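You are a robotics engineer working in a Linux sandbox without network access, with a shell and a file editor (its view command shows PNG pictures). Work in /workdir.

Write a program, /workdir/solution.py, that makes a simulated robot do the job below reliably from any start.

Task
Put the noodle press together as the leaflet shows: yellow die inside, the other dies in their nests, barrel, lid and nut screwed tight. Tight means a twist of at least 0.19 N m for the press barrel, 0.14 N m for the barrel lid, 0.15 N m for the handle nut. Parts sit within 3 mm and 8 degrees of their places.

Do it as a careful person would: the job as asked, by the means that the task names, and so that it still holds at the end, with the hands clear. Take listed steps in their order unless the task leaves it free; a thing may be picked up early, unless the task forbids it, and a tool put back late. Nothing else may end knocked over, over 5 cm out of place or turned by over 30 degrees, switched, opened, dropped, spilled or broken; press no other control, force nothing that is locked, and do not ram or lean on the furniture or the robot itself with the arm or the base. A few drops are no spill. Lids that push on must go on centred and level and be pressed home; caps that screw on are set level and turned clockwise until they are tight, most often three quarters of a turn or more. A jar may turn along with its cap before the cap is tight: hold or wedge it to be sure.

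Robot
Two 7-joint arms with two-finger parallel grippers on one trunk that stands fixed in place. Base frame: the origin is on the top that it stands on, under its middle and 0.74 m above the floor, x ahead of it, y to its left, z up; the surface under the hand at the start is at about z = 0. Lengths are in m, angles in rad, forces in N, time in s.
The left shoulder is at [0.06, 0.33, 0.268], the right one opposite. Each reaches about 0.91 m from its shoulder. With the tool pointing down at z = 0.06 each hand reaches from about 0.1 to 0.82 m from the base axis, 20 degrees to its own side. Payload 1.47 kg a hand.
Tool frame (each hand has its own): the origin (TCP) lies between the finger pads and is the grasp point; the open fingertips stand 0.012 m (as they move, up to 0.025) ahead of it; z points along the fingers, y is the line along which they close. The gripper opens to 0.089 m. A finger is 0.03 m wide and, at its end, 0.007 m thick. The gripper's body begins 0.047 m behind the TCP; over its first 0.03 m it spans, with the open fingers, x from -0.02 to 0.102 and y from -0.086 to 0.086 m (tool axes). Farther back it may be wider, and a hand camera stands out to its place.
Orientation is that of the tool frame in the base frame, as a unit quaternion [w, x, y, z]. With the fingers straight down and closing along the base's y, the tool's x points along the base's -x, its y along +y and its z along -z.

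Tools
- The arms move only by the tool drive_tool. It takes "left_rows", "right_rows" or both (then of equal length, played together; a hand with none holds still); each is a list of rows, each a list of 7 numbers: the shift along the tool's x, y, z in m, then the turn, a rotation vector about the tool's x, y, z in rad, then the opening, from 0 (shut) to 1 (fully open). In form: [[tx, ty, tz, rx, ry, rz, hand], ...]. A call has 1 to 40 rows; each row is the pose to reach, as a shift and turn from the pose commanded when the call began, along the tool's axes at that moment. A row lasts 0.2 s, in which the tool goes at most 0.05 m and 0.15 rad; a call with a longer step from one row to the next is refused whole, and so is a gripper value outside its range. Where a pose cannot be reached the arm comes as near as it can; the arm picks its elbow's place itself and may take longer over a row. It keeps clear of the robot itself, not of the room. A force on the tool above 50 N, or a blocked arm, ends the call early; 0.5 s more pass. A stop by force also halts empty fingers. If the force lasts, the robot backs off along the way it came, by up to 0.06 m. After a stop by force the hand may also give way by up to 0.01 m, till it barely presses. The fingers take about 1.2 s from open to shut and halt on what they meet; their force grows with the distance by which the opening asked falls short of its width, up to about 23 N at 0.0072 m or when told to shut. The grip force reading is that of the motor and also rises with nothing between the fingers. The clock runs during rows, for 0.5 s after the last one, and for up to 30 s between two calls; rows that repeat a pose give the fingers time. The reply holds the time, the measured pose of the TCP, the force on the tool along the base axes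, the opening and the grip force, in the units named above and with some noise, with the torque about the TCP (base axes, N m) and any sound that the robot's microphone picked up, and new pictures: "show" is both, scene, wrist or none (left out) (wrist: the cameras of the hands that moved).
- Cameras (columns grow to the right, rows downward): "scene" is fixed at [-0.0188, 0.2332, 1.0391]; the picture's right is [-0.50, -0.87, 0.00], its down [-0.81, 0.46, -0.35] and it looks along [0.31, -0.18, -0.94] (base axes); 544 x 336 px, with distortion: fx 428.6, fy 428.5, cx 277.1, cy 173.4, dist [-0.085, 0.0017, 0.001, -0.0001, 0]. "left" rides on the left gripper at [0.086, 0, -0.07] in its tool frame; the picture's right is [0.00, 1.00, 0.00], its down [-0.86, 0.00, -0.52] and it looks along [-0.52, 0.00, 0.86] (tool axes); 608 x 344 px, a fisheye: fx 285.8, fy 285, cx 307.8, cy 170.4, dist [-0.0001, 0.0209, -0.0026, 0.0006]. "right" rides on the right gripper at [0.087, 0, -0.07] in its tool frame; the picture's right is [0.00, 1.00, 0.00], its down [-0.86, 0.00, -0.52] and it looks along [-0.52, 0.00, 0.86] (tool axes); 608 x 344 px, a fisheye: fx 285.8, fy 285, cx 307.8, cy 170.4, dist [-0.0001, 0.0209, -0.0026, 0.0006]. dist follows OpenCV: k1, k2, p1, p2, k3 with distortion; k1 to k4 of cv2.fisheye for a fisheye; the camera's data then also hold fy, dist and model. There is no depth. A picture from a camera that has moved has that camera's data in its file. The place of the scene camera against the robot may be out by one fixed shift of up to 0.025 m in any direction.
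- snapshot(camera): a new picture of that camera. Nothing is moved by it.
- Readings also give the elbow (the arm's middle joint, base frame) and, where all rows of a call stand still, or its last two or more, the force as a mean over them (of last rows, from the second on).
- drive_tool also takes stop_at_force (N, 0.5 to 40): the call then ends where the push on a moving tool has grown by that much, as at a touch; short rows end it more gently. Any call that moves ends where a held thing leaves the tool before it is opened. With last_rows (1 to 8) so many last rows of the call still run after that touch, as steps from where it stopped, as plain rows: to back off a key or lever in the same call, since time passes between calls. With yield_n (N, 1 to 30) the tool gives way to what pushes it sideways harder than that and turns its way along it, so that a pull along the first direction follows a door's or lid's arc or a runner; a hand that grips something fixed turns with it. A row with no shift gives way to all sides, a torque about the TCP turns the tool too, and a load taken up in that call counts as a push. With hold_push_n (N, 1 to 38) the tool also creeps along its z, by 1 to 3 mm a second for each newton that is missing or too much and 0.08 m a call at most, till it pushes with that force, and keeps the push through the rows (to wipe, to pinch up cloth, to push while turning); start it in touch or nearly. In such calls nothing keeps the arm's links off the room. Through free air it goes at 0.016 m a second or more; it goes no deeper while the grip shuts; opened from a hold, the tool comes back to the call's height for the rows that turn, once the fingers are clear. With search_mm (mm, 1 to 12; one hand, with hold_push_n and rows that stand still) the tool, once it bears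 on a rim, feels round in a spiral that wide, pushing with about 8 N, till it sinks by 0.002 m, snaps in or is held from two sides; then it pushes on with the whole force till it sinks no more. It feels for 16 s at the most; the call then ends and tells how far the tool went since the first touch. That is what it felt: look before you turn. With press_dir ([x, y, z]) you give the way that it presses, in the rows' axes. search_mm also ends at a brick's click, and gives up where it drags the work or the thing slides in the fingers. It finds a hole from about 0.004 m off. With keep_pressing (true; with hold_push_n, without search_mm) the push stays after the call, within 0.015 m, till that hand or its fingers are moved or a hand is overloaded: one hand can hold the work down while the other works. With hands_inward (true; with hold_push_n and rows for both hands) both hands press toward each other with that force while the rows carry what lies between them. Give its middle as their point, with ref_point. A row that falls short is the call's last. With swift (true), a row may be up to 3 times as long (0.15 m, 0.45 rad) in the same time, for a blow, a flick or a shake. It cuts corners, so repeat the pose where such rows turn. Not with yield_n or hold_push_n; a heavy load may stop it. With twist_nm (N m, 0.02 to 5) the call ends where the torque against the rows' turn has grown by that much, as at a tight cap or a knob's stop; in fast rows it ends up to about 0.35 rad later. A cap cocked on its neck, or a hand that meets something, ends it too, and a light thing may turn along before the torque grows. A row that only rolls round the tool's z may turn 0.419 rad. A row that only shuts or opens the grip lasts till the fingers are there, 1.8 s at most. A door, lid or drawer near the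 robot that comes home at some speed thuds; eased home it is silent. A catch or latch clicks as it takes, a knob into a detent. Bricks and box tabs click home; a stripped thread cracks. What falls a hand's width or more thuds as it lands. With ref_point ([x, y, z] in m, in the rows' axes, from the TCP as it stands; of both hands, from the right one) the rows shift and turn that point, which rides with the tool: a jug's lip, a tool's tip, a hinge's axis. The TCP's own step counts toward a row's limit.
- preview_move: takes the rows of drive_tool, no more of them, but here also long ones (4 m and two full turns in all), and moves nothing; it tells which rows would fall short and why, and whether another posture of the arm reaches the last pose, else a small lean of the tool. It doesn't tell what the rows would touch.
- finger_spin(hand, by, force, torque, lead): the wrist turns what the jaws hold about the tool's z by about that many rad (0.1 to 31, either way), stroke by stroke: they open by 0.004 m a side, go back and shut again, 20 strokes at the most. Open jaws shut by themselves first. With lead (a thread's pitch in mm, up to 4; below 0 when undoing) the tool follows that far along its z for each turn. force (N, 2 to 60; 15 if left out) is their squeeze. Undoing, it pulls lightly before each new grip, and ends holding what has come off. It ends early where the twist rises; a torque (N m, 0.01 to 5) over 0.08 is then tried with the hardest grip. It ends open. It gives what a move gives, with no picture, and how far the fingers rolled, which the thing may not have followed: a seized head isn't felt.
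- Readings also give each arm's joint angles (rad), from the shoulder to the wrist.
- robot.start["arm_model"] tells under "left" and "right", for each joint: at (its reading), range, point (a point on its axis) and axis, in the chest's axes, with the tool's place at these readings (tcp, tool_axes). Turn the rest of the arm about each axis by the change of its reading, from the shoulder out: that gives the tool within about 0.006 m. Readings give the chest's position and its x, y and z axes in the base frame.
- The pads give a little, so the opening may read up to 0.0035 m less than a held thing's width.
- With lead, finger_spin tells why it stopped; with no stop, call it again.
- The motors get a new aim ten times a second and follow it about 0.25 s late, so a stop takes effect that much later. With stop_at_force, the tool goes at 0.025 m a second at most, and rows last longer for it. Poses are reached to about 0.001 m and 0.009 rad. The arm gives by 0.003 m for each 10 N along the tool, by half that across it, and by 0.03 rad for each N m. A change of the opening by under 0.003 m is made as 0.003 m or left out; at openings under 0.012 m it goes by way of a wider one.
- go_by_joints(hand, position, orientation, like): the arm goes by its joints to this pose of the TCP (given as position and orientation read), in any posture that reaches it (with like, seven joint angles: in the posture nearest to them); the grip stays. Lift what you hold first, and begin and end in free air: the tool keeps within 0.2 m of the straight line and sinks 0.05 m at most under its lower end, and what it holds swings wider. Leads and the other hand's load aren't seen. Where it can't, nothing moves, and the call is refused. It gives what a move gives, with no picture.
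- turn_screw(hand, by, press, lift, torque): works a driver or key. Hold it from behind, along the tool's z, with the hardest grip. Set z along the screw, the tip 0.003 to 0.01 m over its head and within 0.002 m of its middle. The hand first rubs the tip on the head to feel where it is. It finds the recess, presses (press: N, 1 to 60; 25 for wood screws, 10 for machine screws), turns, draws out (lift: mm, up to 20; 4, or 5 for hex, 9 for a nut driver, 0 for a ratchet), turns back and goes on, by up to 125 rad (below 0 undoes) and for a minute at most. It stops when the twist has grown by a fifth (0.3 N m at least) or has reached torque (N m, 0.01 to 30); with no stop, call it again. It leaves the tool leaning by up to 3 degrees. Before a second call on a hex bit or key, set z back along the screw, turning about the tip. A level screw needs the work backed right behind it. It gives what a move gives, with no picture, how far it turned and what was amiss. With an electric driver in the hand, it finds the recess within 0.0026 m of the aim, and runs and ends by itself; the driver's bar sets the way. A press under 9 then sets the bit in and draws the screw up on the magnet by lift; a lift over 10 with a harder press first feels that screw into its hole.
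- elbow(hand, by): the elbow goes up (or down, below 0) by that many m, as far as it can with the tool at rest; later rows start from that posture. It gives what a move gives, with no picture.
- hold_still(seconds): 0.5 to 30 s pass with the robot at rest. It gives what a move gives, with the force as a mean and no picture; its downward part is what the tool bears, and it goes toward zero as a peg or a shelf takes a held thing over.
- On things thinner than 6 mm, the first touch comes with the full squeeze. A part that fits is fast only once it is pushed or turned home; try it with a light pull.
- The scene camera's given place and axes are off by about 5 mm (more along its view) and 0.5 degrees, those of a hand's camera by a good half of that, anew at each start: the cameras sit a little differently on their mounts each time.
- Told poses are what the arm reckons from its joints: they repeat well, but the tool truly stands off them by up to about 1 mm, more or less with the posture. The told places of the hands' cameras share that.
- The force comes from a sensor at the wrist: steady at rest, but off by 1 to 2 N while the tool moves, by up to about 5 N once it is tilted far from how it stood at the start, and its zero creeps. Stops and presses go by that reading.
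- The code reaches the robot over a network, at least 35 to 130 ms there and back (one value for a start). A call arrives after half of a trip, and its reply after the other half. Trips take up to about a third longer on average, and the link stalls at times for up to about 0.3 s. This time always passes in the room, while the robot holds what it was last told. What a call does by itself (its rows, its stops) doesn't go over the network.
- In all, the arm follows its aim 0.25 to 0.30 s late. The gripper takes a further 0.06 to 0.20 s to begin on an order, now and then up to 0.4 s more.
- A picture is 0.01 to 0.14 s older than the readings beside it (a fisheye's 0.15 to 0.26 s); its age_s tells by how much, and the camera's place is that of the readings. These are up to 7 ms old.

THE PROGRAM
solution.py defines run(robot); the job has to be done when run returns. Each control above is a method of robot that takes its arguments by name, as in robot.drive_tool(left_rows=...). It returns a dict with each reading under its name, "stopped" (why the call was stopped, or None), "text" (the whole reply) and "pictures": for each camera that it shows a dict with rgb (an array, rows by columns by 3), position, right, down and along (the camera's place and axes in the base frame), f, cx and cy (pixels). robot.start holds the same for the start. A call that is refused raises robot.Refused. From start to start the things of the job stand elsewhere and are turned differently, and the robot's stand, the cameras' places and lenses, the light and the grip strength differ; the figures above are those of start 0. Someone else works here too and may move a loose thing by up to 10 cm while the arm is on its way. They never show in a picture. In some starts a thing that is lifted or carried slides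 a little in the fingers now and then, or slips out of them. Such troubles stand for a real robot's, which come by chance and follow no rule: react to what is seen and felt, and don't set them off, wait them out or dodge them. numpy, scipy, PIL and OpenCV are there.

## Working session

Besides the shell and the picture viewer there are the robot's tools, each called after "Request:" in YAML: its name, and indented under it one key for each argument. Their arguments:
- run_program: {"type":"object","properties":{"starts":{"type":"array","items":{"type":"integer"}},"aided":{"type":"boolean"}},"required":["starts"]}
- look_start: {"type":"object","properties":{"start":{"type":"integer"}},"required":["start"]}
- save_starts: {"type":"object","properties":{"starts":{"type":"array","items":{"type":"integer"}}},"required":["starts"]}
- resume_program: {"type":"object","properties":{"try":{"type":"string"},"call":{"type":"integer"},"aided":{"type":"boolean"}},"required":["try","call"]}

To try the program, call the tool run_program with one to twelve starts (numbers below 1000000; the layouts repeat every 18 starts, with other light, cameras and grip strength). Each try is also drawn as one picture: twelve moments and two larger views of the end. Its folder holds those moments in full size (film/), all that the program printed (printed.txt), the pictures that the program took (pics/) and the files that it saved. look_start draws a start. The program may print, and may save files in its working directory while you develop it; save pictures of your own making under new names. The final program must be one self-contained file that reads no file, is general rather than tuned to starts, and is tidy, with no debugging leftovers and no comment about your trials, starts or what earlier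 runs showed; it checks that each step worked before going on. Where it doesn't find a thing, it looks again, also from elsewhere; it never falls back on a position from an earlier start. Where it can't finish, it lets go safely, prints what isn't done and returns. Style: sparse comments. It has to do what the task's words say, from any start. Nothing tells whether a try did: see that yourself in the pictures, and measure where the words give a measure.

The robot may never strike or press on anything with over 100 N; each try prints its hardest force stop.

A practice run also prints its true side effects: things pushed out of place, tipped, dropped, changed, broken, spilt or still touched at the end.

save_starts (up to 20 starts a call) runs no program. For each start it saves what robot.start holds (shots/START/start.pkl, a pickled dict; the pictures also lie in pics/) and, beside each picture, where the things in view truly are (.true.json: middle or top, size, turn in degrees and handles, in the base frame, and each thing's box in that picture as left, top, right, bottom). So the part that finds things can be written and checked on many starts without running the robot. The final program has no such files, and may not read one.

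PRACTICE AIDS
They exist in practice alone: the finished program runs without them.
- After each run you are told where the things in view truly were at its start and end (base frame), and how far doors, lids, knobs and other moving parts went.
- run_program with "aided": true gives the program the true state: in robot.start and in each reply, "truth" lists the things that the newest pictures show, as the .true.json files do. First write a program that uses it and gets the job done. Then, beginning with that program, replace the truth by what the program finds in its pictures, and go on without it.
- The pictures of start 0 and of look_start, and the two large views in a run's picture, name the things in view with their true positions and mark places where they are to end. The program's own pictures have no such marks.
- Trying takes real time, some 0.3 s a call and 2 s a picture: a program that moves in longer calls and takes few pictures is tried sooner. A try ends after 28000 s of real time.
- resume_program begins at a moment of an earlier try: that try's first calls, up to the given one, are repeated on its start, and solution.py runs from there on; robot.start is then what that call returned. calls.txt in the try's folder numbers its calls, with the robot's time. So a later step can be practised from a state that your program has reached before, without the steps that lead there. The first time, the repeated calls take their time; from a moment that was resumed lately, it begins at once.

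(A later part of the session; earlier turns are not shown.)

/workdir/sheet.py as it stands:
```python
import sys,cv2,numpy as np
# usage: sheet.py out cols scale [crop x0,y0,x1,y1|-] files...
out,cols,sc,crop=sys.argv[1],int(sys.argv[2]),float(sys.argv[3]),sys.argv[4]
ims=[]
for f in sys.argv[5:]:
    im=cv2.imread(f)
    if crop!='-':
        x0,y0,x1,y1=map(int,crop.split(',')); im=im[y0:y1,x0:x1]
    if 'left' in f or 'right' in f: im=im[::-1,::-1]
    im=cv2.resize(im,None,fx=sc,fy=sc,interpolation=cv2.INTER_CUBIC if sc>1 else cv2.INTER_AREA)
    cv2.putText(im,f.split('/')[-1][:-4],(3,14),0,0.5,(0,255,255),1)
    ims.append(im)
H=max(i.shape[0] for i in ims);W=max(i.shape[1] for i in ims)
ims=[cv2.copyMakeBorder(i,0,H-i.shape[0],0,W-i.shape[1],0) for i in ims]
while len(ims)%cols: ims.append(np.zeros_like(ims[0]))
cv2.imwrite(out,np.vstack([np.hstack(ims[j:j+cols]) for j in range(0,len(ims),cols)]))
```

View /workdir/tmp/a.png

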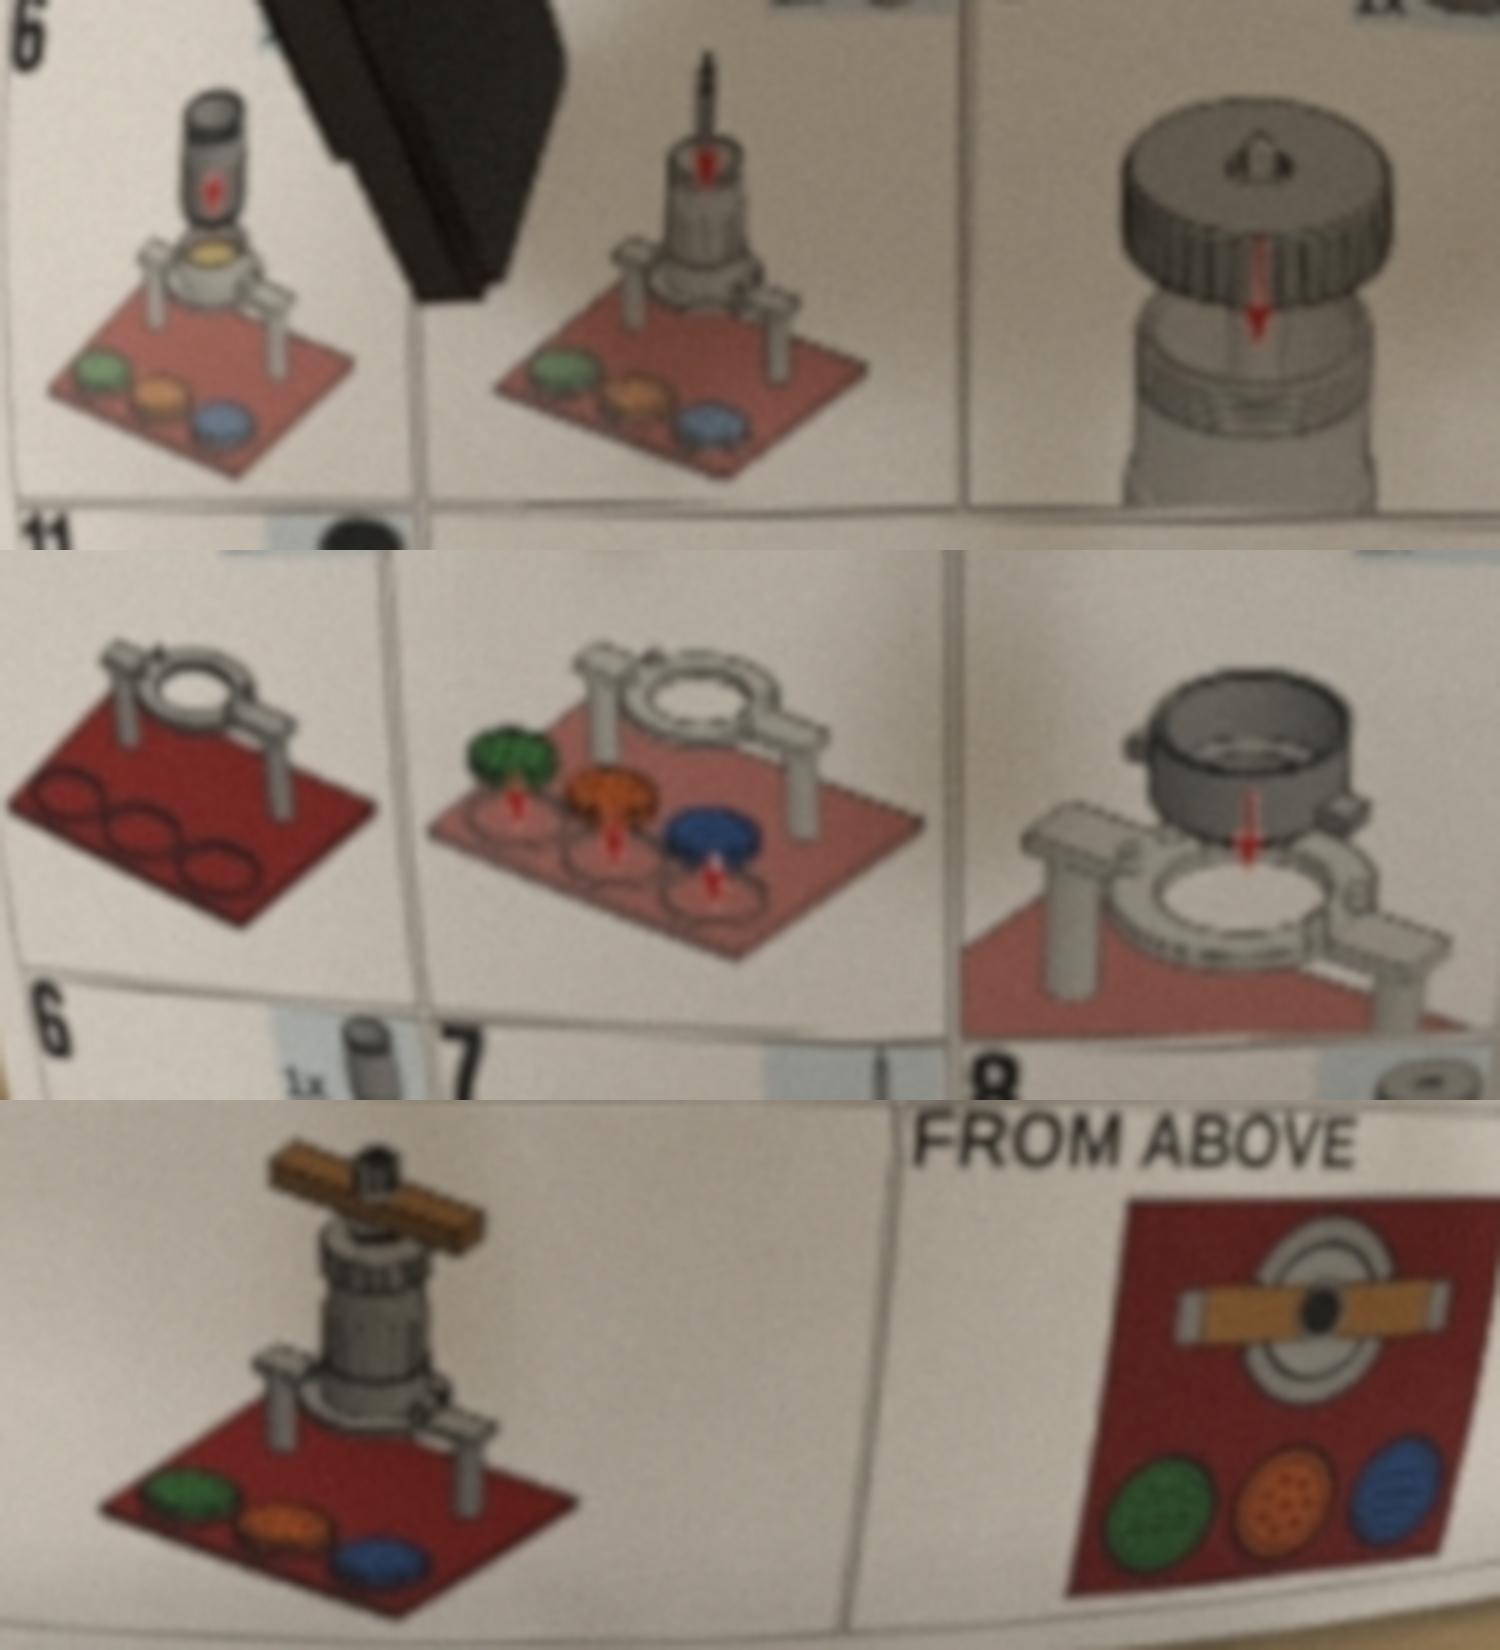

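```bash
cd /workdir
cat > base.py <<'EOF'
import numpy as np, pickle, sys
from scipy.spatial.transform import Rotation as Rot
LOG=open('log.txt','w')
def log(*a): print(*a,file=LOG,flush=True)
def R_of(q): return Rot.from_quat([q[1],q[2],q[3],q[0]]).as_matrix()
def q_of(R):
    q=Rot.from_matrix(R).as_quat(); return [float(q[3]),*map(float,q[:3])]
def down(yaw=0.0, pitch=0.0):
    return Rot.from_euler('z',yaw).as_matrix()@np.diag([-1.,1,-1])@Rot.from_euler('y',pitch).as_matrix()
def tip(w): return 0.012-0.04204+np.sqrt(0.055**2-(w/2-0.0089)**2)
class Bot:
    def __init__(s,robot):
        s.r=robot; s.last=robot.start; s.g={h:1.0 for h in('left','right')}; s.pics=[]
        s.T={}; s.upd(robot.start)
    def upd(s,r):
        for t in r.get('truth',[]) or []: s.T[t['name']]=t
    def c(s,n): return np.array(s.T[n]['centre'])
    def pose(s,h): return np.array(s.last[h+'_position']),R_of(s.last[h+'_orientation'])
    def brief(s,h):
        r=s.last
        return f"t={r['t']} p={r[h+'_position']} q={r[h+'_orientation']} F={r[h+'_ft_force']} T={r[h+'_torque']} w={r[h+'_grip_width']} gf={r[h+'_grasp_force']} stop={r['stopped']}"
    def rows(s,h,p,R,v=0.045):
        p0,R0=s.pose(h)
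        d=R0.T@(np.array(p)-p0); w=Rot.from_matrix(R0.T@R).as_rotvec()
        n=int(max(np.linalg.norm(d)/v,np.linalg.norm(w)/0.13))+1
        return [[float(x) for x in [*(d*k/n),*(w*k/n),s.g[h]]] for k in range(1,n+1)]
    def drive(s,h,rows,**kw):
        s.last=s.r.drive_tool(**{h+'_rows':[[float(x) for x in r] for r in rows]},**kw); return s.last
    def move(s,h,p,R=None,g=None,v=0.045,**kw):
        if g is not None: s.g[h]=g
        if R is None: R=s.pose(h)[1]
        s.drive(h,s.rows(h,p,R,v),**kw)
        log(h,'->',np.round(p,4),s.brief(h))
        return s.last
    def fine(s,h,p,R):
        s.move(h,p,R)
        for i in range(3):
            p0,R0=s.pose(h)
            if np.linalg.norm(p0-p)<0.0003 and Rot.from_matrix(R0.T@R).magnitude()<0.003: break
            s.move(h,p,R)
    def grip(s,h,w):
        s.g[h]=float(np.clip(w/0.0888,0,1)); s.drive(h,[[0,0,0,0,0,0,s.g[h]]]); log('grip',w,s.brief(h))
    def travel(s,h,p,R,z=0.22):
        p0,R0=s.pose(h)
        if p0[2]<z-0.005: s.move(h,[p0[0],p0[1],z],R0)
        s.move(h,[p[0],p[1],max(z,p[2])],R)
        s.fine(h,np.array(p),R)
    def snap(s,c,tag):
        r=s.r.snapshot(camera=c); s.upd(r)
        s.pics.append(dict(tag=tag,cam=c,pic=r['pictures'][c],truth=dict(s.T),pose={h:s.pose(h) for h in s.g},last={k:v for k,v in s.last.items() if k not in('pictures','text','truth')})); return r
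    def save(s): pickle.dump(s.pics,open('pics.pkl','wb'))
    def view(s,h,c,dist,yaw,elev,tag,z=0.22):
        R=down(yaw,np.radians(elev-58.9))
        al=R@np.array([-0.516,0,0.8565])
        p=np.array(c)-al*dist-R@np.array([0.086,0,-0.07])
        if np.linalg.norm(p[:2]-s.pose(h)[0][:2])>0.1 and z: s.travel(h,p,R,z)
        else: s.move(h,p,R)
        s.last=s.r.hold_still(seconds=0.5)
        return s.snap(h,tag)
EOF
cat > exp.py <<'EOF'
def run(robot):
    b=Bot(robot)
    r=robot.preview_move(right_rows=[[0.1,0,0,0,0,0,1],[0.28,-0.14,0,0,0,0,1],[0.28,-0.14,0.2,0,0,0,1]])
    log(r)
    r=robot.preview_move(right_rows=[[0.0,-0.1,0,0,0,0,1],[0.0,-0.1,0,0,0,2,1],[0.0,-0.1,0,0,0,-2,1],[0.0,-0.1,0,0,0,-4,1]])
    log(r)
    r=robot.preview_move(right_rows=[[0.0,-0.1,0,0,0,0,1]])
    log(r)
    b.move('right',[0.45,-0.3,0.3],down())
    for i in range(3):
        b.last=robot.hold_still(seconds=0.5); log(b.brief('right'))
    log(b.last['text'])
    # fingertip heights
    b.travel('left',[0.38,0.38,0.04],down())
    for w in (0.0888,0.07,0.051,0.026,0.0):
        b.grip('left',w)
        b.move('left',[0.38,0.38,0.0],down(),v=0.002,stop_at_force=3)
        log('tip',tip(w)); 
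        b.last=robot.hold_still(seconds=0.5); log(b.brief('left'))
        b.move('left',[0.38,0.38,0.033],down())
    log(b.last['text'])
    b.grip('left',0.09)
    c=b.c('press stand')+[0,0,0.04]
    for yaw,el,d in [(0.4,59,.2),(0,45,.2),(-0.5,59,.17),(-1.0,75,.19),(-1.5,59,.2),(-1.5,30,.22),(-2.0,45,.2),(-2.6,59,.24),(-3.1,59,0.26)]:
        b.view('left',c,d,yaw,el,'stand',z=0 if yaw<0.3 else .22)
    b.move('left',[0.35,0.2,0.3],down(-1.5))
    c=b.c('press plunger')
    b.move('left',[0.3,-0.15,0.3],down(-1.5))
    b.view('left',c+[0,0,0.05],0.14,-1.9,40,'plunger',z=0)
    b.view('left',c+[0,0,0.05],0.12,-1.9,20,'plunger',z=0)
    b.view('left',c+[0,0,0.05],0.14,-1.9,40,'plunger',z=0)
    b.view('left',c+[0,0,0.06],0.12,-1.9,59,'plunger',z=0)
    b.view('left',b.c('barrel lid'),0.2,-1.9,59,'lid',z=0)
    b.save()
EOF
cat base.py exp.py > solution.py
```

```text
(no output)
```

Request:
run_program:
  starts: [3]
  aided: true

```text
start 3: the program ran to its end; ended at 81 s after 82 calls; force stops 0; side effects: none; picture: runs/004_start3/film.png
truly, at the start (base frame, m): press stand middle [0.352, 0.105, 0.04], turned -162.0 degrees; thin noodle die middle [0.328, 0.278, 0.005], turned -120.0 degrees; flat noodle die middle [0.162, 0.052, 0.005], turned -161.0 degrees; thick noodle die middle [0.178, 0.294, 0.005], turned 81.0 degrees; wide noodle die middle [0.482, 0.31, 0.005], turned -83.0 degrees; die holder middle [0.445, 0.458, 0.015], turned -175.0 degrees; barrel gasket middle [0.269, 0.398, 0.017], turned -63.0 degrees; press plunger middle [0.158, -0.295, 0.066], turned -62.0 degrees; buffer ring middle [0.389, -0.364, 0.006], turned 45.0 degrees; press handle middle [0.53, -0.384, 0.008], turned -153.0 degrees; press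 barrel middle [0.259, -0.186, 0.028], turned 68.0 degrees; barrel lid middle [0.156, -0.202, 0.009], turned -68.0 degrees; handle nut middle [0.381, -0.249, 0.009], turned 154.0 degrees; leaflet middle [0.596, 0.019, 0.133], turned -91.0 degrees; wooden rest middle [0.269, 0.398, 0.007], turned -63.0 degrees
truly, at the end (base frame, m): press stand middle [0.352, 0.105, 0.04], turned -162.0 degrees; thin noodle die middle [0.328, 0.278, 0.005], turned -120.0 degrees; flat noodle die middle [0.162, 0.052, 0.005], turned -161.0 degrees; thick noodle die middle [0.178, 0.294, 0.005], turned 81.0 degrees; wide noodle die middle [0.482, 0.31, 0.005], turned -83.0 degrees; die holder middle [0.445, 0.458, 0.015], turned -175.0 degrees; barrel gasket middle [0.269, 0.398, 0.017], turned -63.0 degrees; press plunger middle [0.158, -0.295, 0.066], turned -62.0 degrees; buffer ring middle [0.389, -0.364, 0.006], turned 45.0 degrees; press handle middle [0.53, -0.384, 0.008], turned -153.0 degrees; press barrel middle [0.259, -0.186, 0.028], turned 68.0 degrees; barrel lid middle [0.156, -0.202, 0.009], turned -68.0 degrees; handle nut middle [0.381, -0.249, 0.009], turned 154.0 degrees; leaflet middle [0.596, 0.019, 0.133], turned -91.0 degrees
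```

```bash
cd /workdir; R=$(ls -d runs/* | tail -1); echo $R; python3 - $R <<'EOF'
import sys,re
t=open(sys.argv[1]+'/log.txt').read()
t=re.sub(r"'truth': \[.*?\]\}\]","",t)
print(t[:9000])
EOF
```

```text
runs/004_start3
{'stopped': None, 'text': "right hand would fall short: row 3 (row 3: the arm would meet the robot's body; short by 0.17 m and 0.0 rad; no clear posture reaches the last pose from here; it does with the tool turned by [-0.367, 0.367, 0.0] rad about the base axes)", 'right hand would fall short': "row 3 (row 3: the arm would meet the robot's body; short by 0.17 m and 0.0 rad; no clear posture reaches the last pose from here; it does with the tool turned by [-0.367, 0.367, 0.0] rad about the base axes)", , 'pictures': {}}
{'stopped': None, 'text': "right hand would fall short: row 3, 4 (row 3: the arm would meet the robot's body; short by 0.0 m and 0.663 rad; another posture of the arm reaches the last pose)", 'right hand would fall short': "row 3, 4 (row 3: the arm would meet the robot's body; short by 0.0 m and 0.663 rad; another posture of the arm reaches the last pose)", , 'pictures': {}}
{'stopped': None, 'text': 'every row is in reach', 'every row is in reach': '', , 'pictures': {}}
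right -> [ 0.45 -0.3   0.3 ] t=1.6 p=[0.4498, -0.3002, 0.2996] q=[-0.001, -0.001, 1.0, 0.002] F=[0.3, 0.0, -0.1] T=[0.01, 0.05, 0.01] w=0.0888 gf=0.0 stop=None
t=2.6 p=[0.4498, -0.3002, 0.2997] q=[-0.001, 0.0, 1.0, 0.0] F=[0.1, 0.1, -0.2] T=[0.0, 0.03, 0.0] w=0.0888 gf=0.1 stop=None
t=3.6 p=[0.4498, -0.3002, 0.2997] q=[-0.001, 0.0, 1.0, 0.0] F=[0.3, 0.2, 0.0] T=[-0.02, 0.04, 0.0] w=0.0888 gf=0.0 stop=None
t=4.7 p=[0.4498, -0.3002, 0.2997] q=[-0.001, 0.0, 1.0, 0.0] F=[0.2, 0.0, -0.1] T=[0.0, 0.04, 0.0] w=0.0888 gf=0.0 stop=None
t: 4.7
left_position: [0.3939, 0.2417, 0.323]
left_orientation: [0.0, 0.002, 1.0, -0.001]
left_ft_force: [0.0, 0.0, 0.0]
left_mean force: [0.04, 0.04, 0.02]
left_torque: [-0.01, 0.0, 0.0]
left_grip_width: 0.0888
left_grasp_force: 0.0
left_joint angles: [1.157, -0.621, -0.663, 2.185, -0.367, 1.477, -2.517]
left_elbow: [0.0348, 0.4691, 0.5301]
right_position: [0.4498, -0.3002, 0.2997]
right_orientation: [-0.001, 0.0, 1.0, 0.0]
right_ft_force: [0.2, 0.0, -0.1]
right_mean force: [0.23, 0.01, -0.14]
right_torque: [0.0, 0.04, 0.0]
right_grip_width: 0.0888
right_grasp_force: 0.0
right_joint angles: [1.264, -0.579, -0.932, 2.114, -0.461, 1.419, -2.649]
right_elbow: [0.0601, -0.471, 0.53]
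chest position: [-0.0001, 0.0001, 0.268]
chest axes: [[1.0, 0.0, 0.0], [0.0, 1.0, 0.0], [0.0, 0.0, 1.0]]
left -> [0.38 0.38 0.22] t=6.2 p=[0.3794, 0.3803, 0.2202] q=[-0.001, 0.002, 1.0, -0.002] F=[0.1, -0.2, -0.2] T=[0.02, 0.01, 0.0] w=0.0888 gf=0.0 stop=None
left -> [0.38 0.38 0.04] t=7.8 p=[0.3801, 0.3811, 0.0395] q=[0.0, -0.003, 1.0, 0.0] F=[0.0, -0.3, 0.3] T=[0.04, 0.0, 0.0] w=0.0888 gf=0.0 stop=None
left -> [0.38 0.38 0.04] t=8.6 p=[0.3806, 0.3798, 0.0407] q=[0.001, 0.002, 1.0, 0.004] F=[0.4, -0.1, 0.2] T=[0.01, 0.06, 0.0] w=0.0888 gf=0.1 stop=None
left -> [0.38 0.38 0.04] t=9.4 p=[0.3795, 0.38, 0.0398] q=[0.001, -0.003, 1.0, 0.0] F=[0.1, -0.2, -0.1] T=[0.03, 0.02, 0.0] w=0.0888 gf=0.1 stop=None
left -> [0.38 0.38 0.04] t=10.2 p=[0.3802, 0.3801, 0.0396] q=[0.001, 0.002, 1.0, 0.0] F=[-0.5, -0.4, 0.0] T=[0.07, -0.07, 0.0] w=0.0888 gf=0.1 stop=None
grip 0.0888 t=10.9 p=[0.3802, 0.3801, 0.0396] q=[0.001, 0.002, 1.0, 0.0] F=[-0.3, -0.5, 0.1] T=[0.08, -0.04, 0.0] w=0.0888 gf=0.1 stop=None
left -> [0.38 0.38 0.  ] t=14.8 p=[0.3797, 0.3802, 0.0121] q=[-0.003, 0.001, 1.0, -0.001] F=[-0.5, -0.3, 0.4] T=[0.04, -0.05, -0.01] w=0.0888 gf=0.0 stop=stopped in row 16 (left hand): the force on the tool changed by as much as was asked; the commanded pose now lies on the row's line, as far along as the tool got
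tip 0.011968927622589932
t=15.8 p=[0.3797, 0.3802, 0.0121] q=[-0.003, 0.001, 1.0, -0.001] F=[-0.4, -0.4, 0.3] T=[0.04, -0.06, 0.0] w=0.0888 gf=0.2 stop=None
left -> [0.38  0.38  0.033] t=16.6 p=[0.3795, 0.3796, 0.0328] q=[0.001, 0.001, 1.0, 0.0] F=[-0.1, -0.3, -0.3] T=[0.05, -0.01, 0.0] w=0.0888 gf=0.1 stop=None
grip 0.07 t=17.8 p=[0.3799, 0.3799, 0.0326] q=[0.001, 0.001, 1.0, 0.0] F=[0.0, -0.2, 0.1] T=[0.03, -0.01, 0.0] w=0.07 gf=0.0 stop=None
left -> [0.38 0.38 0.  ] t=20.2 p=[0.3807, 0.3795, 0.0184] q=[0.001, 0.001, 1.0, -0.001] F=[0.0, 0.1, 0.2] T=[0.01, 0.0, 0.0] w=0.07 gf=0.1 stop=stopped in row 9 (left hand): the force on the tool changed by as much as was asked; the commanded pose now lies on the row's line, as far along as the tool got
tip 0.018372704944053683
t=21.3 p=[0.3806, 0.3794, 0.0184] q=[0.001, 0.001, 1.0, -0.001] F=[0.0, 0.0, 0.1] T=[0.0, -0.01, 0.0] w=0.07 gf=0.0 stop=None
left -> [0.38  0.38  0.033] t=22.2 p=[0.3794, 0.3802, 0.0327] q=[0.001, -0.003, 1.0, -0.001] F=[0.2, -0.6, 0.1] T=[0.07, 0.02, 0.0] w=0.07 gf=0.0 stop=None
grip 0.051 t=23.4 p=[0.3796, 0.3802, 0.0327] q=[0.001, -0.003, 1.0, -0.001] F=[0.0, -0.4, -0.2] T=[0.06, 0.0, 0.0] w=0.0508 gf=0.1 stop=None
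left -> [0.38 0.38 0.  ] t=25.5 p=[0.3799, 0.3803, 0.0225] q=[0.001, -0.003, 1.0, -0.001] F=[-0.3, 0.1, 0.3] T=[0.01, -0.05, 0.0] w=0.0508 gf=0.0 stop=stopped in row 8 (left hand): the force on the tool changed by as much as was asked; the commanded pose now lies on the row's line, as far along as the tool got
tip 0.022395102746156605
t=26.5 p=[0.3798, 0.3802, 0.0225] q=[0.001, -0.003, 1.0, -0.001] F=[-0.2, 0.0, 0.2] T=[0.02, -0.05, 0.0] w=0.0508 gf=0.1 stop=None
left -> [0.38  0.38  0.033] t=27.4 p=[0.38, 0.3802, 0.0331] q=[-0.003, 0.001, 1.0, 0.004] F=[-0.2, -0.6, 0.0] T=[0.08, -0.01, -0.01] w=0.0508 gf=0.0 stop=None
grip 0.026 t=28.8 p=[0.38, 0.3804, 0.0333] q=[-0.003, 0.0, 1.0, 0.004] F=[-0.1, -0.3, -0.2] T=[0.05, -0.01, 0.0] w=0.026 gf=0.0 stop=None
left -> [0.38 0.38 0.  ] t=30.5 p=[0.3801, 0.3802, 0.0248] q=[-0.003, 0.0, 1.0, -0.001] F=[-0.3, -0.2, 0.4] T=[0.03, -0.05, 0.0] w=0.026 gf=0.0 stop=stopped in row 6 (left hand): the force on the tool changed by as much as was asked; the commanded pose now lies on the row's line, as far along as the tool got
tip 0.024806968922630537
t=31.6 p=[0.3801, 0.3802, 0.0249] q=[-0.003, 0.0, 1.0, -0.001] F=[-0.3, -0.1, 0.4] T=[0.02, -0.05, 0.0] w=0.026 gf=0.1 stop=None
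left -> [0.38  0.38  0.033] t=32.4 p=[0.3798, 0.38, 0.033] q=[0.002, 0.0, 1.0, 0.0] F=[-0.4, 0.0, 0.0] T=[0.0, -0.06, 0.0] w=0.026 gf=0.1 stop=None
grip 0.0 t=33.5 p=[0.3797, 0.38, 0.0329] q=[0.002, 0.0, 1.0, 0.004] F=[-0.2, -0.4, 0.0] T=[0.06, -0.02, 0.0] w=0.0 gf=22.3 stop=None
left -> [0.38 0.38 0.  ] t=35.6 p=[0.3799, 0.3794, 0.024] q=[0.002, 0.0, 1.0, -0.001] F=[-0.4, 0.4, 0.2] T=[-0.02, -0.06, -0.01] w=0.0 gf=22.3 stop=stopped in row 7 (left hand): the force on the tool changed by as much as was asked; the commanded pose now lies on the row's line, as far along as the tool got
tip 0.024235132427291226
t=36.6 p=[0.3798, 0.3793, 0.024] q=[0.002, 0.0, 1.0, 0.0] F=[-0.3, 0.4, 0.2] T=[-0.04, -0.07, 0.0] w=0.0 gf=22.9 stop=None
left -> [0.38  0.38  0.033] t=37.4 p=[0.3796, 0.38, 0.0331] q=[0.002, 0.0, 1.0, -0.001] F=[-0.1, 0.0, -0.3] T=[0.0, -0.01, 0.0] w=0.0 gf=22.8 stop=None
t: 37.4
left_position: [0.3796, 0.38, 0.0331]
left_orientation: [0.002, 0.0, 1.0, -0.001]
left_ft_force: [-0.1, 0.0, -0.3]
left_torque: [0.0, -0.01, 0.0]
left_grip_width: 0.0
left_grasp_force: 22.8
left_joint angles: [1.272, -0.501, -1.58, 2.709, -0.923, 0.644, -2.639]
left_elbow: [0.0689, 0.48, 0.5251]
right_position: [0.4498, -0.3002, 0.2996]
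right_orientation: [-0.001, 0.0, 1.0, 0.0]
right_ft_force: [0.4, 0.0, -0.5]
right_torque: [0.01, 0.07, 0.0]
right_grip_width: 0.0888
right_grasp_force: 0.1
right_joint angles: [1.264, -0.579, -0.934, 2.114, -0.461, 1.419, -2.649]
right_elbow: [0.0601, -0.471, 0.5298]
left joints allow a turn about the tool's z of: [0.524, -6.283]
chest position: [-0.0001, 0.0001, 0.268]
chest axes: [[1.0, 0.0, 0.0], [0.0, 1.0, 0.0], [0.0, 0.0, 1.0]]
grip 0.09 t=39.4 p=[0.3796, 0.3801, 0.0328] q=[-0.002, 0.0, 1.0, -0.001] F=[-0.6, 0.3, -0.1] T=[-0.03, -0.09, 0.0] w=0.0888 gf=0.0 stop=None
left -> [0.3796 0.3801 0.22  ] t=41.0 p=[0.3792, 0.3801, 0.2208] q=[0.0, 0.001, 1.0, -0.001] F=[-0.2, 0.1, 0.3] T=[-0.02, -0.04, -0.01] w=0.0888 gf=0.0 stop=None
left -> [0.3363 0.0984 0.22  ] t=43.7 p=[0.3361, 0.0992, 0.2192] q=[-0.002, -0.198, 0.98, 0.001] F=[-0.4, -0.1, 0.0] T=[0.02, -0.06, 0.0] w=0.0888 gf=0.1 stop=None
left -> [0.3363 0.0984 0.1813] t=45.3 p=[0.3363, 0.097, 0.1813] q=[-0.001, -0.198, 0.98, 0.001] F=[-0.1, -0.3, -0.2] T=[0.04, -0.02, 0.0] w=0.0888 gf=0.1 stop=None
left -> [0.3363 0.0984 0.1813] t=46.0 p=[0.3363, 0.0981, 0.1812] q=[-0.001, -0.198, 0.98, 0.001] F=[-0.4, -0.3, -0.1] T=[0.04, -0.06, 0.0] w=0.0888 gf=0.0 stop=None
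left -> [0.3363 0.0984 0.1813] t=46.8 p=[0.3363, 0.098, 0.1813] q=[-0.001, -0.198, 0.98, 0.001] F=[-0.5, -0.3, 0.0] T=[0.05, -0.07, 0.0] w=0.0888 gf=0.0 stop=None
left -> [0.3363 0.0984 0.1813] t=47.6 p=[0.336, 0.0991, 0.1814] q=[-0.002, -0.202, 0.979, -0.004] F=[-0.6, -0.4, -0.1] T=[0.06, -0.09, 0.0] w=0.0888 gf=0.0 stop=None
left -> [0.311  0.105  0.1742] t=50.1 p=[0.3113, 0.1052, 0.1738] q=[0.121, 0.002, 0.993, 0.0] F=[-0.5, 0.0, -0.1] T=[0.01, -0.07, -0.01] w=0.0888 gf=0.0 stop=None
left -> [0.3506 0.1058 0.1556] t=52.8 p=[0.3504, 0.1053, 0.156]
```

```bash
cd /workdir
ls runs/004_start3/pics/*left.png; P=runs/004_start3/pics; F=($(ls $P/*left.png)); python3 sheet.py tmp/a.png 4 2 194,50,414,300 ${F[@]:10:4};  python3 sheet.py tmp/b.png 3 1.5 104,20,504,344 ${F[@]:3:6}
```

```text
runs/004_start3/pics/000_left.png
runs/004_start3/pics/049_left.png
runs/004_start3/pics/053_left.png
runs/004_start3/pics/056_left.png
runs/004_start3/pics/060_left.png
runs/004_start3/pics/063_left.png
runs/004_start3/pics/066_left.png
runs/004_start3/pics/070_left.png
runs/004_start3/pics/073_left.png
runs/004_start3/pics/076_left.png
runs/004_start3/pics/082_left.png
runs/004_start3/pics/086_left.png
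runs/004_start3/pics/089_left.png
runs/004_start3/pics/092_left.png
runs/004_start3/pics/096_left.png
```

View /workdir/tmp/a.png

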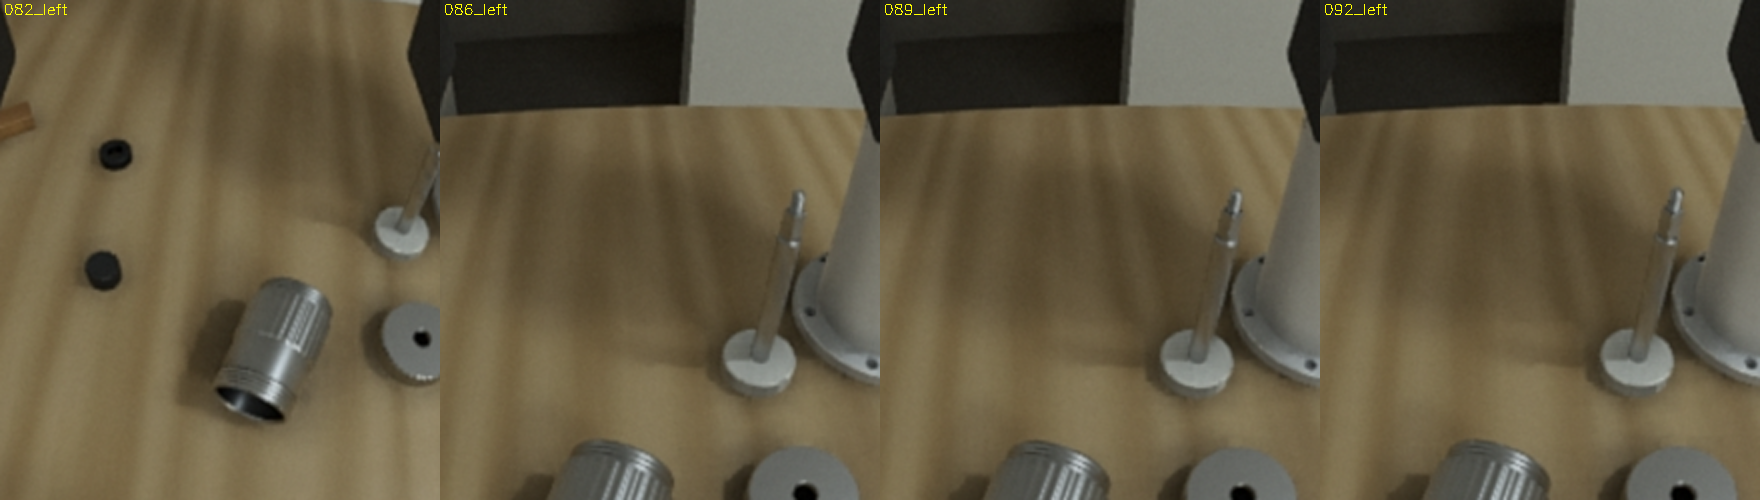

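View /workdir/tmp/b.png

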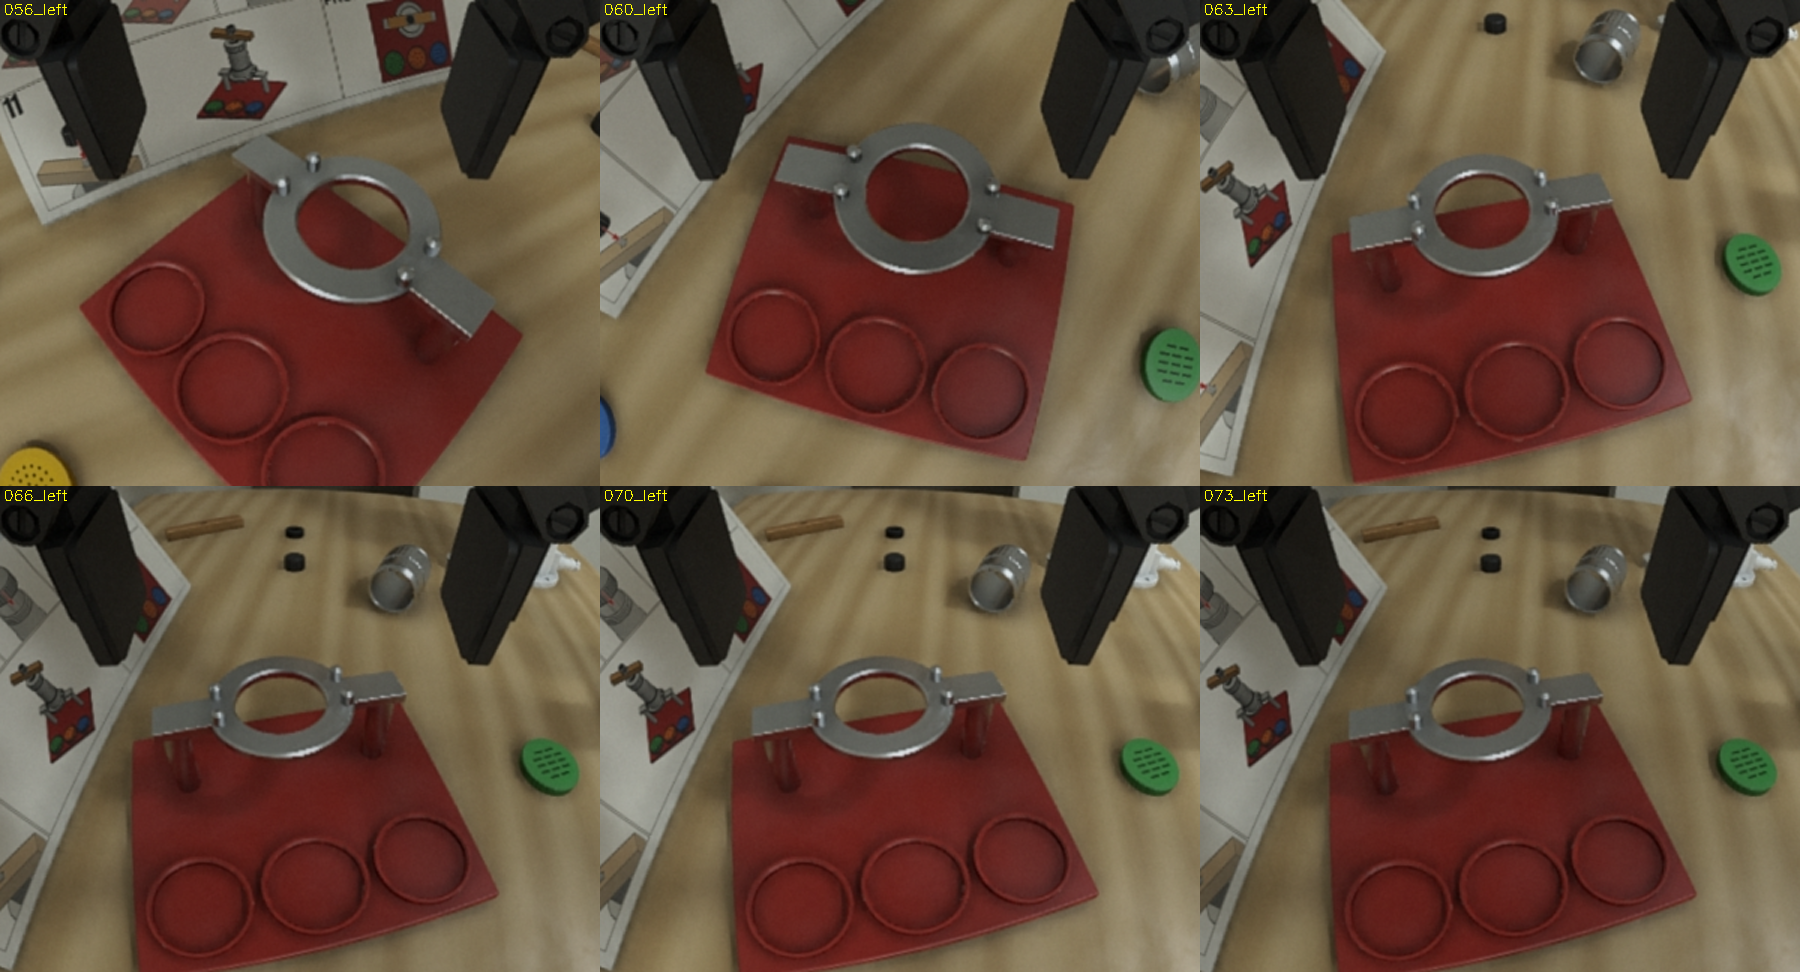

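```bash
cd /workdir; tail -12 runs/004_start3/log.txt | cut -c1-420; python3 - <<'EOF'
import pickle,numpy as np
P=pickle.load(open('/workdir/runs/004_start3/pics.pkl','rb'))
for p in P: print(p['tag'],p['last']['left_joint angles'],p['last']['left_position'])
EOF
```

```text
left -> [0.3508 0.122  0.1813] t=58.2 p=[0.3512, 0.1213, 0.1823] q=[-0.002, 0.679, 0.734, -0.002] F=[-0.3, -0.3, -0.3] T=[0.06, -0.06, 0.0] w=0.0888 gf=0.0 stop=None
left -> [0.3462 0.1861 0.1704] t=60.3 p=[0.3478, 0.1453, 0.1783] q=[0.065, 0.677, 0.73, -0.064] F=[-0.3, 0.0, 0.0] T=[0.01, -0.04, 0.01] w=0.0888 gf=0.1 stop=None
left -> [0.3691 0.1423 0.1742] t=62.1 p=[0.3478, 0.1451, 0.1782] q=[0.064, 0.678, 0.73, -0.063] F=[-0.4, -0.3, -0.1] T=[0.05, -0.06, 0.01] w=0.0888 gf=0.0 stop=None
left -> [0.3842 0.1244 0.2156] t=64.0 p=[0.347, 0.1441, 0.1791] q=[0.064, 0.681, 0.727, -0.063] F=[-0.3, -0.2, -0.1] T=[0.03, -0.04, 0.01] w=0.0888 gf=0.0 stop=None
left -> [0.3999 0.107  0.2328] t=65.9 p=[0.3469, 0.1429, 0.1802] q=[0.064, 0.681, 0.727, -0.063] F=[-0.1, -0.3, -0.1] T=[0.04, -0.02, 0.0] w=0.0888 gf=0.1 stop=None
left -> [0.35 0.2  0.3 ] t=68.4 p=[0.3494, 0.1995, 0.3004] q=[0.002, 0.682, 0.731, 0.003] F=[-0.1, -0.7, 0.1] T=[0.1, -0.02, 0.0] w=0.0888 gf=0.1 stop=None
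left -> [ 0.3  -0.15  0.3 ] t=70.8 p=[0.3025, -0.126, 0.2982] q=[0.001, 0.681, 0.732, 0.001] F=[0.0, 0.0, -0.4] T=[0.01, -0.02, 0.0] w=0.0888 gf=0.1 stop=None
left -> [ 0.159  -0.292   0.1677] t=71.5 p=[0.2948, -0.1335, 0.291] q=[0.004, 0.688, 0.725, -0.009] F=[-0.2, -0.1, 0.1] T=[0.02, -0.03, 0.01] w=0.0888 gf=0.0 stop=None
left -> [ 0.1586 -0.2933  0.1566] t=74.0 p=[0.2378, -0.1982, 0.2357] q=[0.088, 0.735, 0.661, -0.123] F=[0.0, -0.3, 0.1] T=[0.06, 0.0, 0.0] w=0.0888 gf=0.1 stop=None
left -> [ 0.159  -0.292   0.1677] t=75.9 p=[0.2361, -0.1994, 0.2347] q=[0.088, 0.735, 0.661, -0.123] F=[-0.4, 0.0, 0.1] T=[0.01, -0.05, 0.02] w=0.0888 gf=0.0 stop=None
left -> [ 0.1502 -0.3178  0.1587] t=77.8 p=[0.2361, -0.1994, 0.2336] q=[0.088, 0.735, 0.661, -0.123] F=[-0.4, -0.3, -0.1] T=[0.04, -0.04, 0.01] w=0.0888 gf=0.0 stop=None
left -> [ 0.1615 -0.1859  0.1103] t=79.6 p=[0.2328, -0.1972, 0.2295] q=[0.09, 0.738, 0.658, -0.12] F=[-0.2, 0.1, -0.2] T=[-0.02, -0.02, 0.01] w=0.0888 gf=0.0 stop=None
stand [1.183, -0.354, -0.469, 2.501, -0.183, 0.963, -1.89] [0.3361, 0.099, 0.1814]
stand [1.189, -0.543, -0.367, 2.716, -0.504, 0.838, -1.963] [0.3114, 0.105, 0.1738]
stand [1.386, -0.325, -0.71, 2.515, -0.278, 0.892, -2.761] [0.3505, 0.1055, 0.156]
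stand [2.323, -0.428, -1.487, 2.169, -0.466, 1.342, -3.061] [0.36, 0.0933, 0.172]
stand [2.272, -1.485, -1.112, 2.374, -1.166, 1.824, -3.06] [0.351, 0.1212, 0.1819]
stand [2.285, -2.016, -0.951, 2.505, -1.365, 2.11, -3.06] [0.3478, 0.1451, 0.1782]
stand [2.285, -2.018, -0.951, 2.505, -1.365, 2.11, -3.06] [0.3478, 0.1451, 0.1782]
stand [2.288, -2.014, -0.949, 2.503, -1.36, 2.108, -3.065] [0.3469, 0.1441, 0.179]
stand [2.302, -2.019, -0.941, 2.498, -1.363, 2.121, -3.058] [0.3469, 0.1429, 0.1802]
plunger [3.067, -0.745, -1.501, 1.66, -0.738, 1.532, -3.053] [0.2948, -0.1335, 0.2911]
plunger [3.056, -0.81, -1.545, 1.916, -0.824, 1.051, -3.065] [0.2379, -0.1982, 0.2356]
plunger [3.063, -0.808, -1.548, 1.916, -0.826, 1.047, -3.06] [0.2362, -0.1994, 0.2347]
plunger [3.063, -0.81, -1.55, 1.918, -0.827, 1.045, -3.06] [0.2361, -0.1994, 0.2337]
lid [3.058, -0.806, -1.548, 1.937, -0.836, 1.035, -3.056] [0.2328, -0.1973, 0.2296]
```

```bash
cd /workdir
cat > vis0.py <<'EOF'
import numpy as np, cv2
from scipy.spatial.transform import Rotation as Rot
class Cam:
    def __init__(s,p):
        s.rgb=p['rgb']; s.pos=np.array(p['position'],float)
        s.R=np.array([p['right'],p['down'],p['along']],float).T
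        s.f=np.array([p['f'],p['fy']]); s.c=np.array([p['cx'],p['cy']]); s.k=np.array(p['dist']); s.fish=p['model']=='fisheye'
    def proj(s,P,pos=None,R=None):
        X=(np.asarray(P)-(s.pos if pos is None else pos))@(s.R if R is None else R)
        r=np.hypot(X[...,0],X[...,1])+1e-12; t=np.arctan2(r,X[...,2]); t2=t*t; k=s.k
        d=t*(1+t2*(k[0]+t2*(k[1]+t2*(k[2]+t2*k[3]))))
        return X[...,:2]*(d/r)[...,None]*s.f+s.c
    def ray(s,uv):
        m=(np.asarray(uv,float)-s.c)/s.f; d=np.linalg.norm(m,axis=-1)+1e-12; t=d.copy(); k=s.k
        for i in range(8):
            t2=t*t; t=d/(1+t2*(k[0]+t2*(k[1]+t2*(k[2]+t2*k[3]))))
        return np.concatenate([m*(np.sin(t)/d)[...,None],np.cos(t)[...,None]],-1)@s.R.T
    def ortho(s,c,yaw,z,half,res):
        g=np.arange(-half,half,res); X,Y=np.meshgrid(g,-g)
        ca,sa=np.cos(yaw),np.sin(yaw)
        P=np.stack([c[0]+ca*X-sa*Y,c[1]+sa*X+ca*Y,np.full_like(X,z)],-1)
        uv=s.proj(P).astype(np.float32)
        return cv2.remap(s.rgb,uv[...,0],uv[...,1],cv2.INTER_CUBIC)
EOF
python3 - <<'EOF'
import pickle,sys
sys.path.insert(0,'/workdir')
from vis0 import *
P=pickle.load(open('/workdir/runs/004_start3/pics.pkl','rb'))
rows=[]
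for z in (0.008,0.07):
    ims=[]
    for i in (0,3,4):
        im=Cam(P[i]['pic']).ortho([0.352,0.105],np.radians(-162),z,0.11,0.0004).copy()
        for k in range(0,550,50): cv2.line(im,(k+25,0),(k+25,550),(0,255,255),1) if k==250 else cv2.line(im,(k+25,0),(k+25,8),(0,255,255),1); cv2.line(im,(0,k+25),(550 if k==250 else 8,k+25),(0,255,255),1)
        ims.append(im)
    rows.append(np.hstack(ims))
cv2.imwrite('/workdir/tmp/a.png',np.vstack(rows)[...,::-1])
EOF
```

```text
(no output)
```

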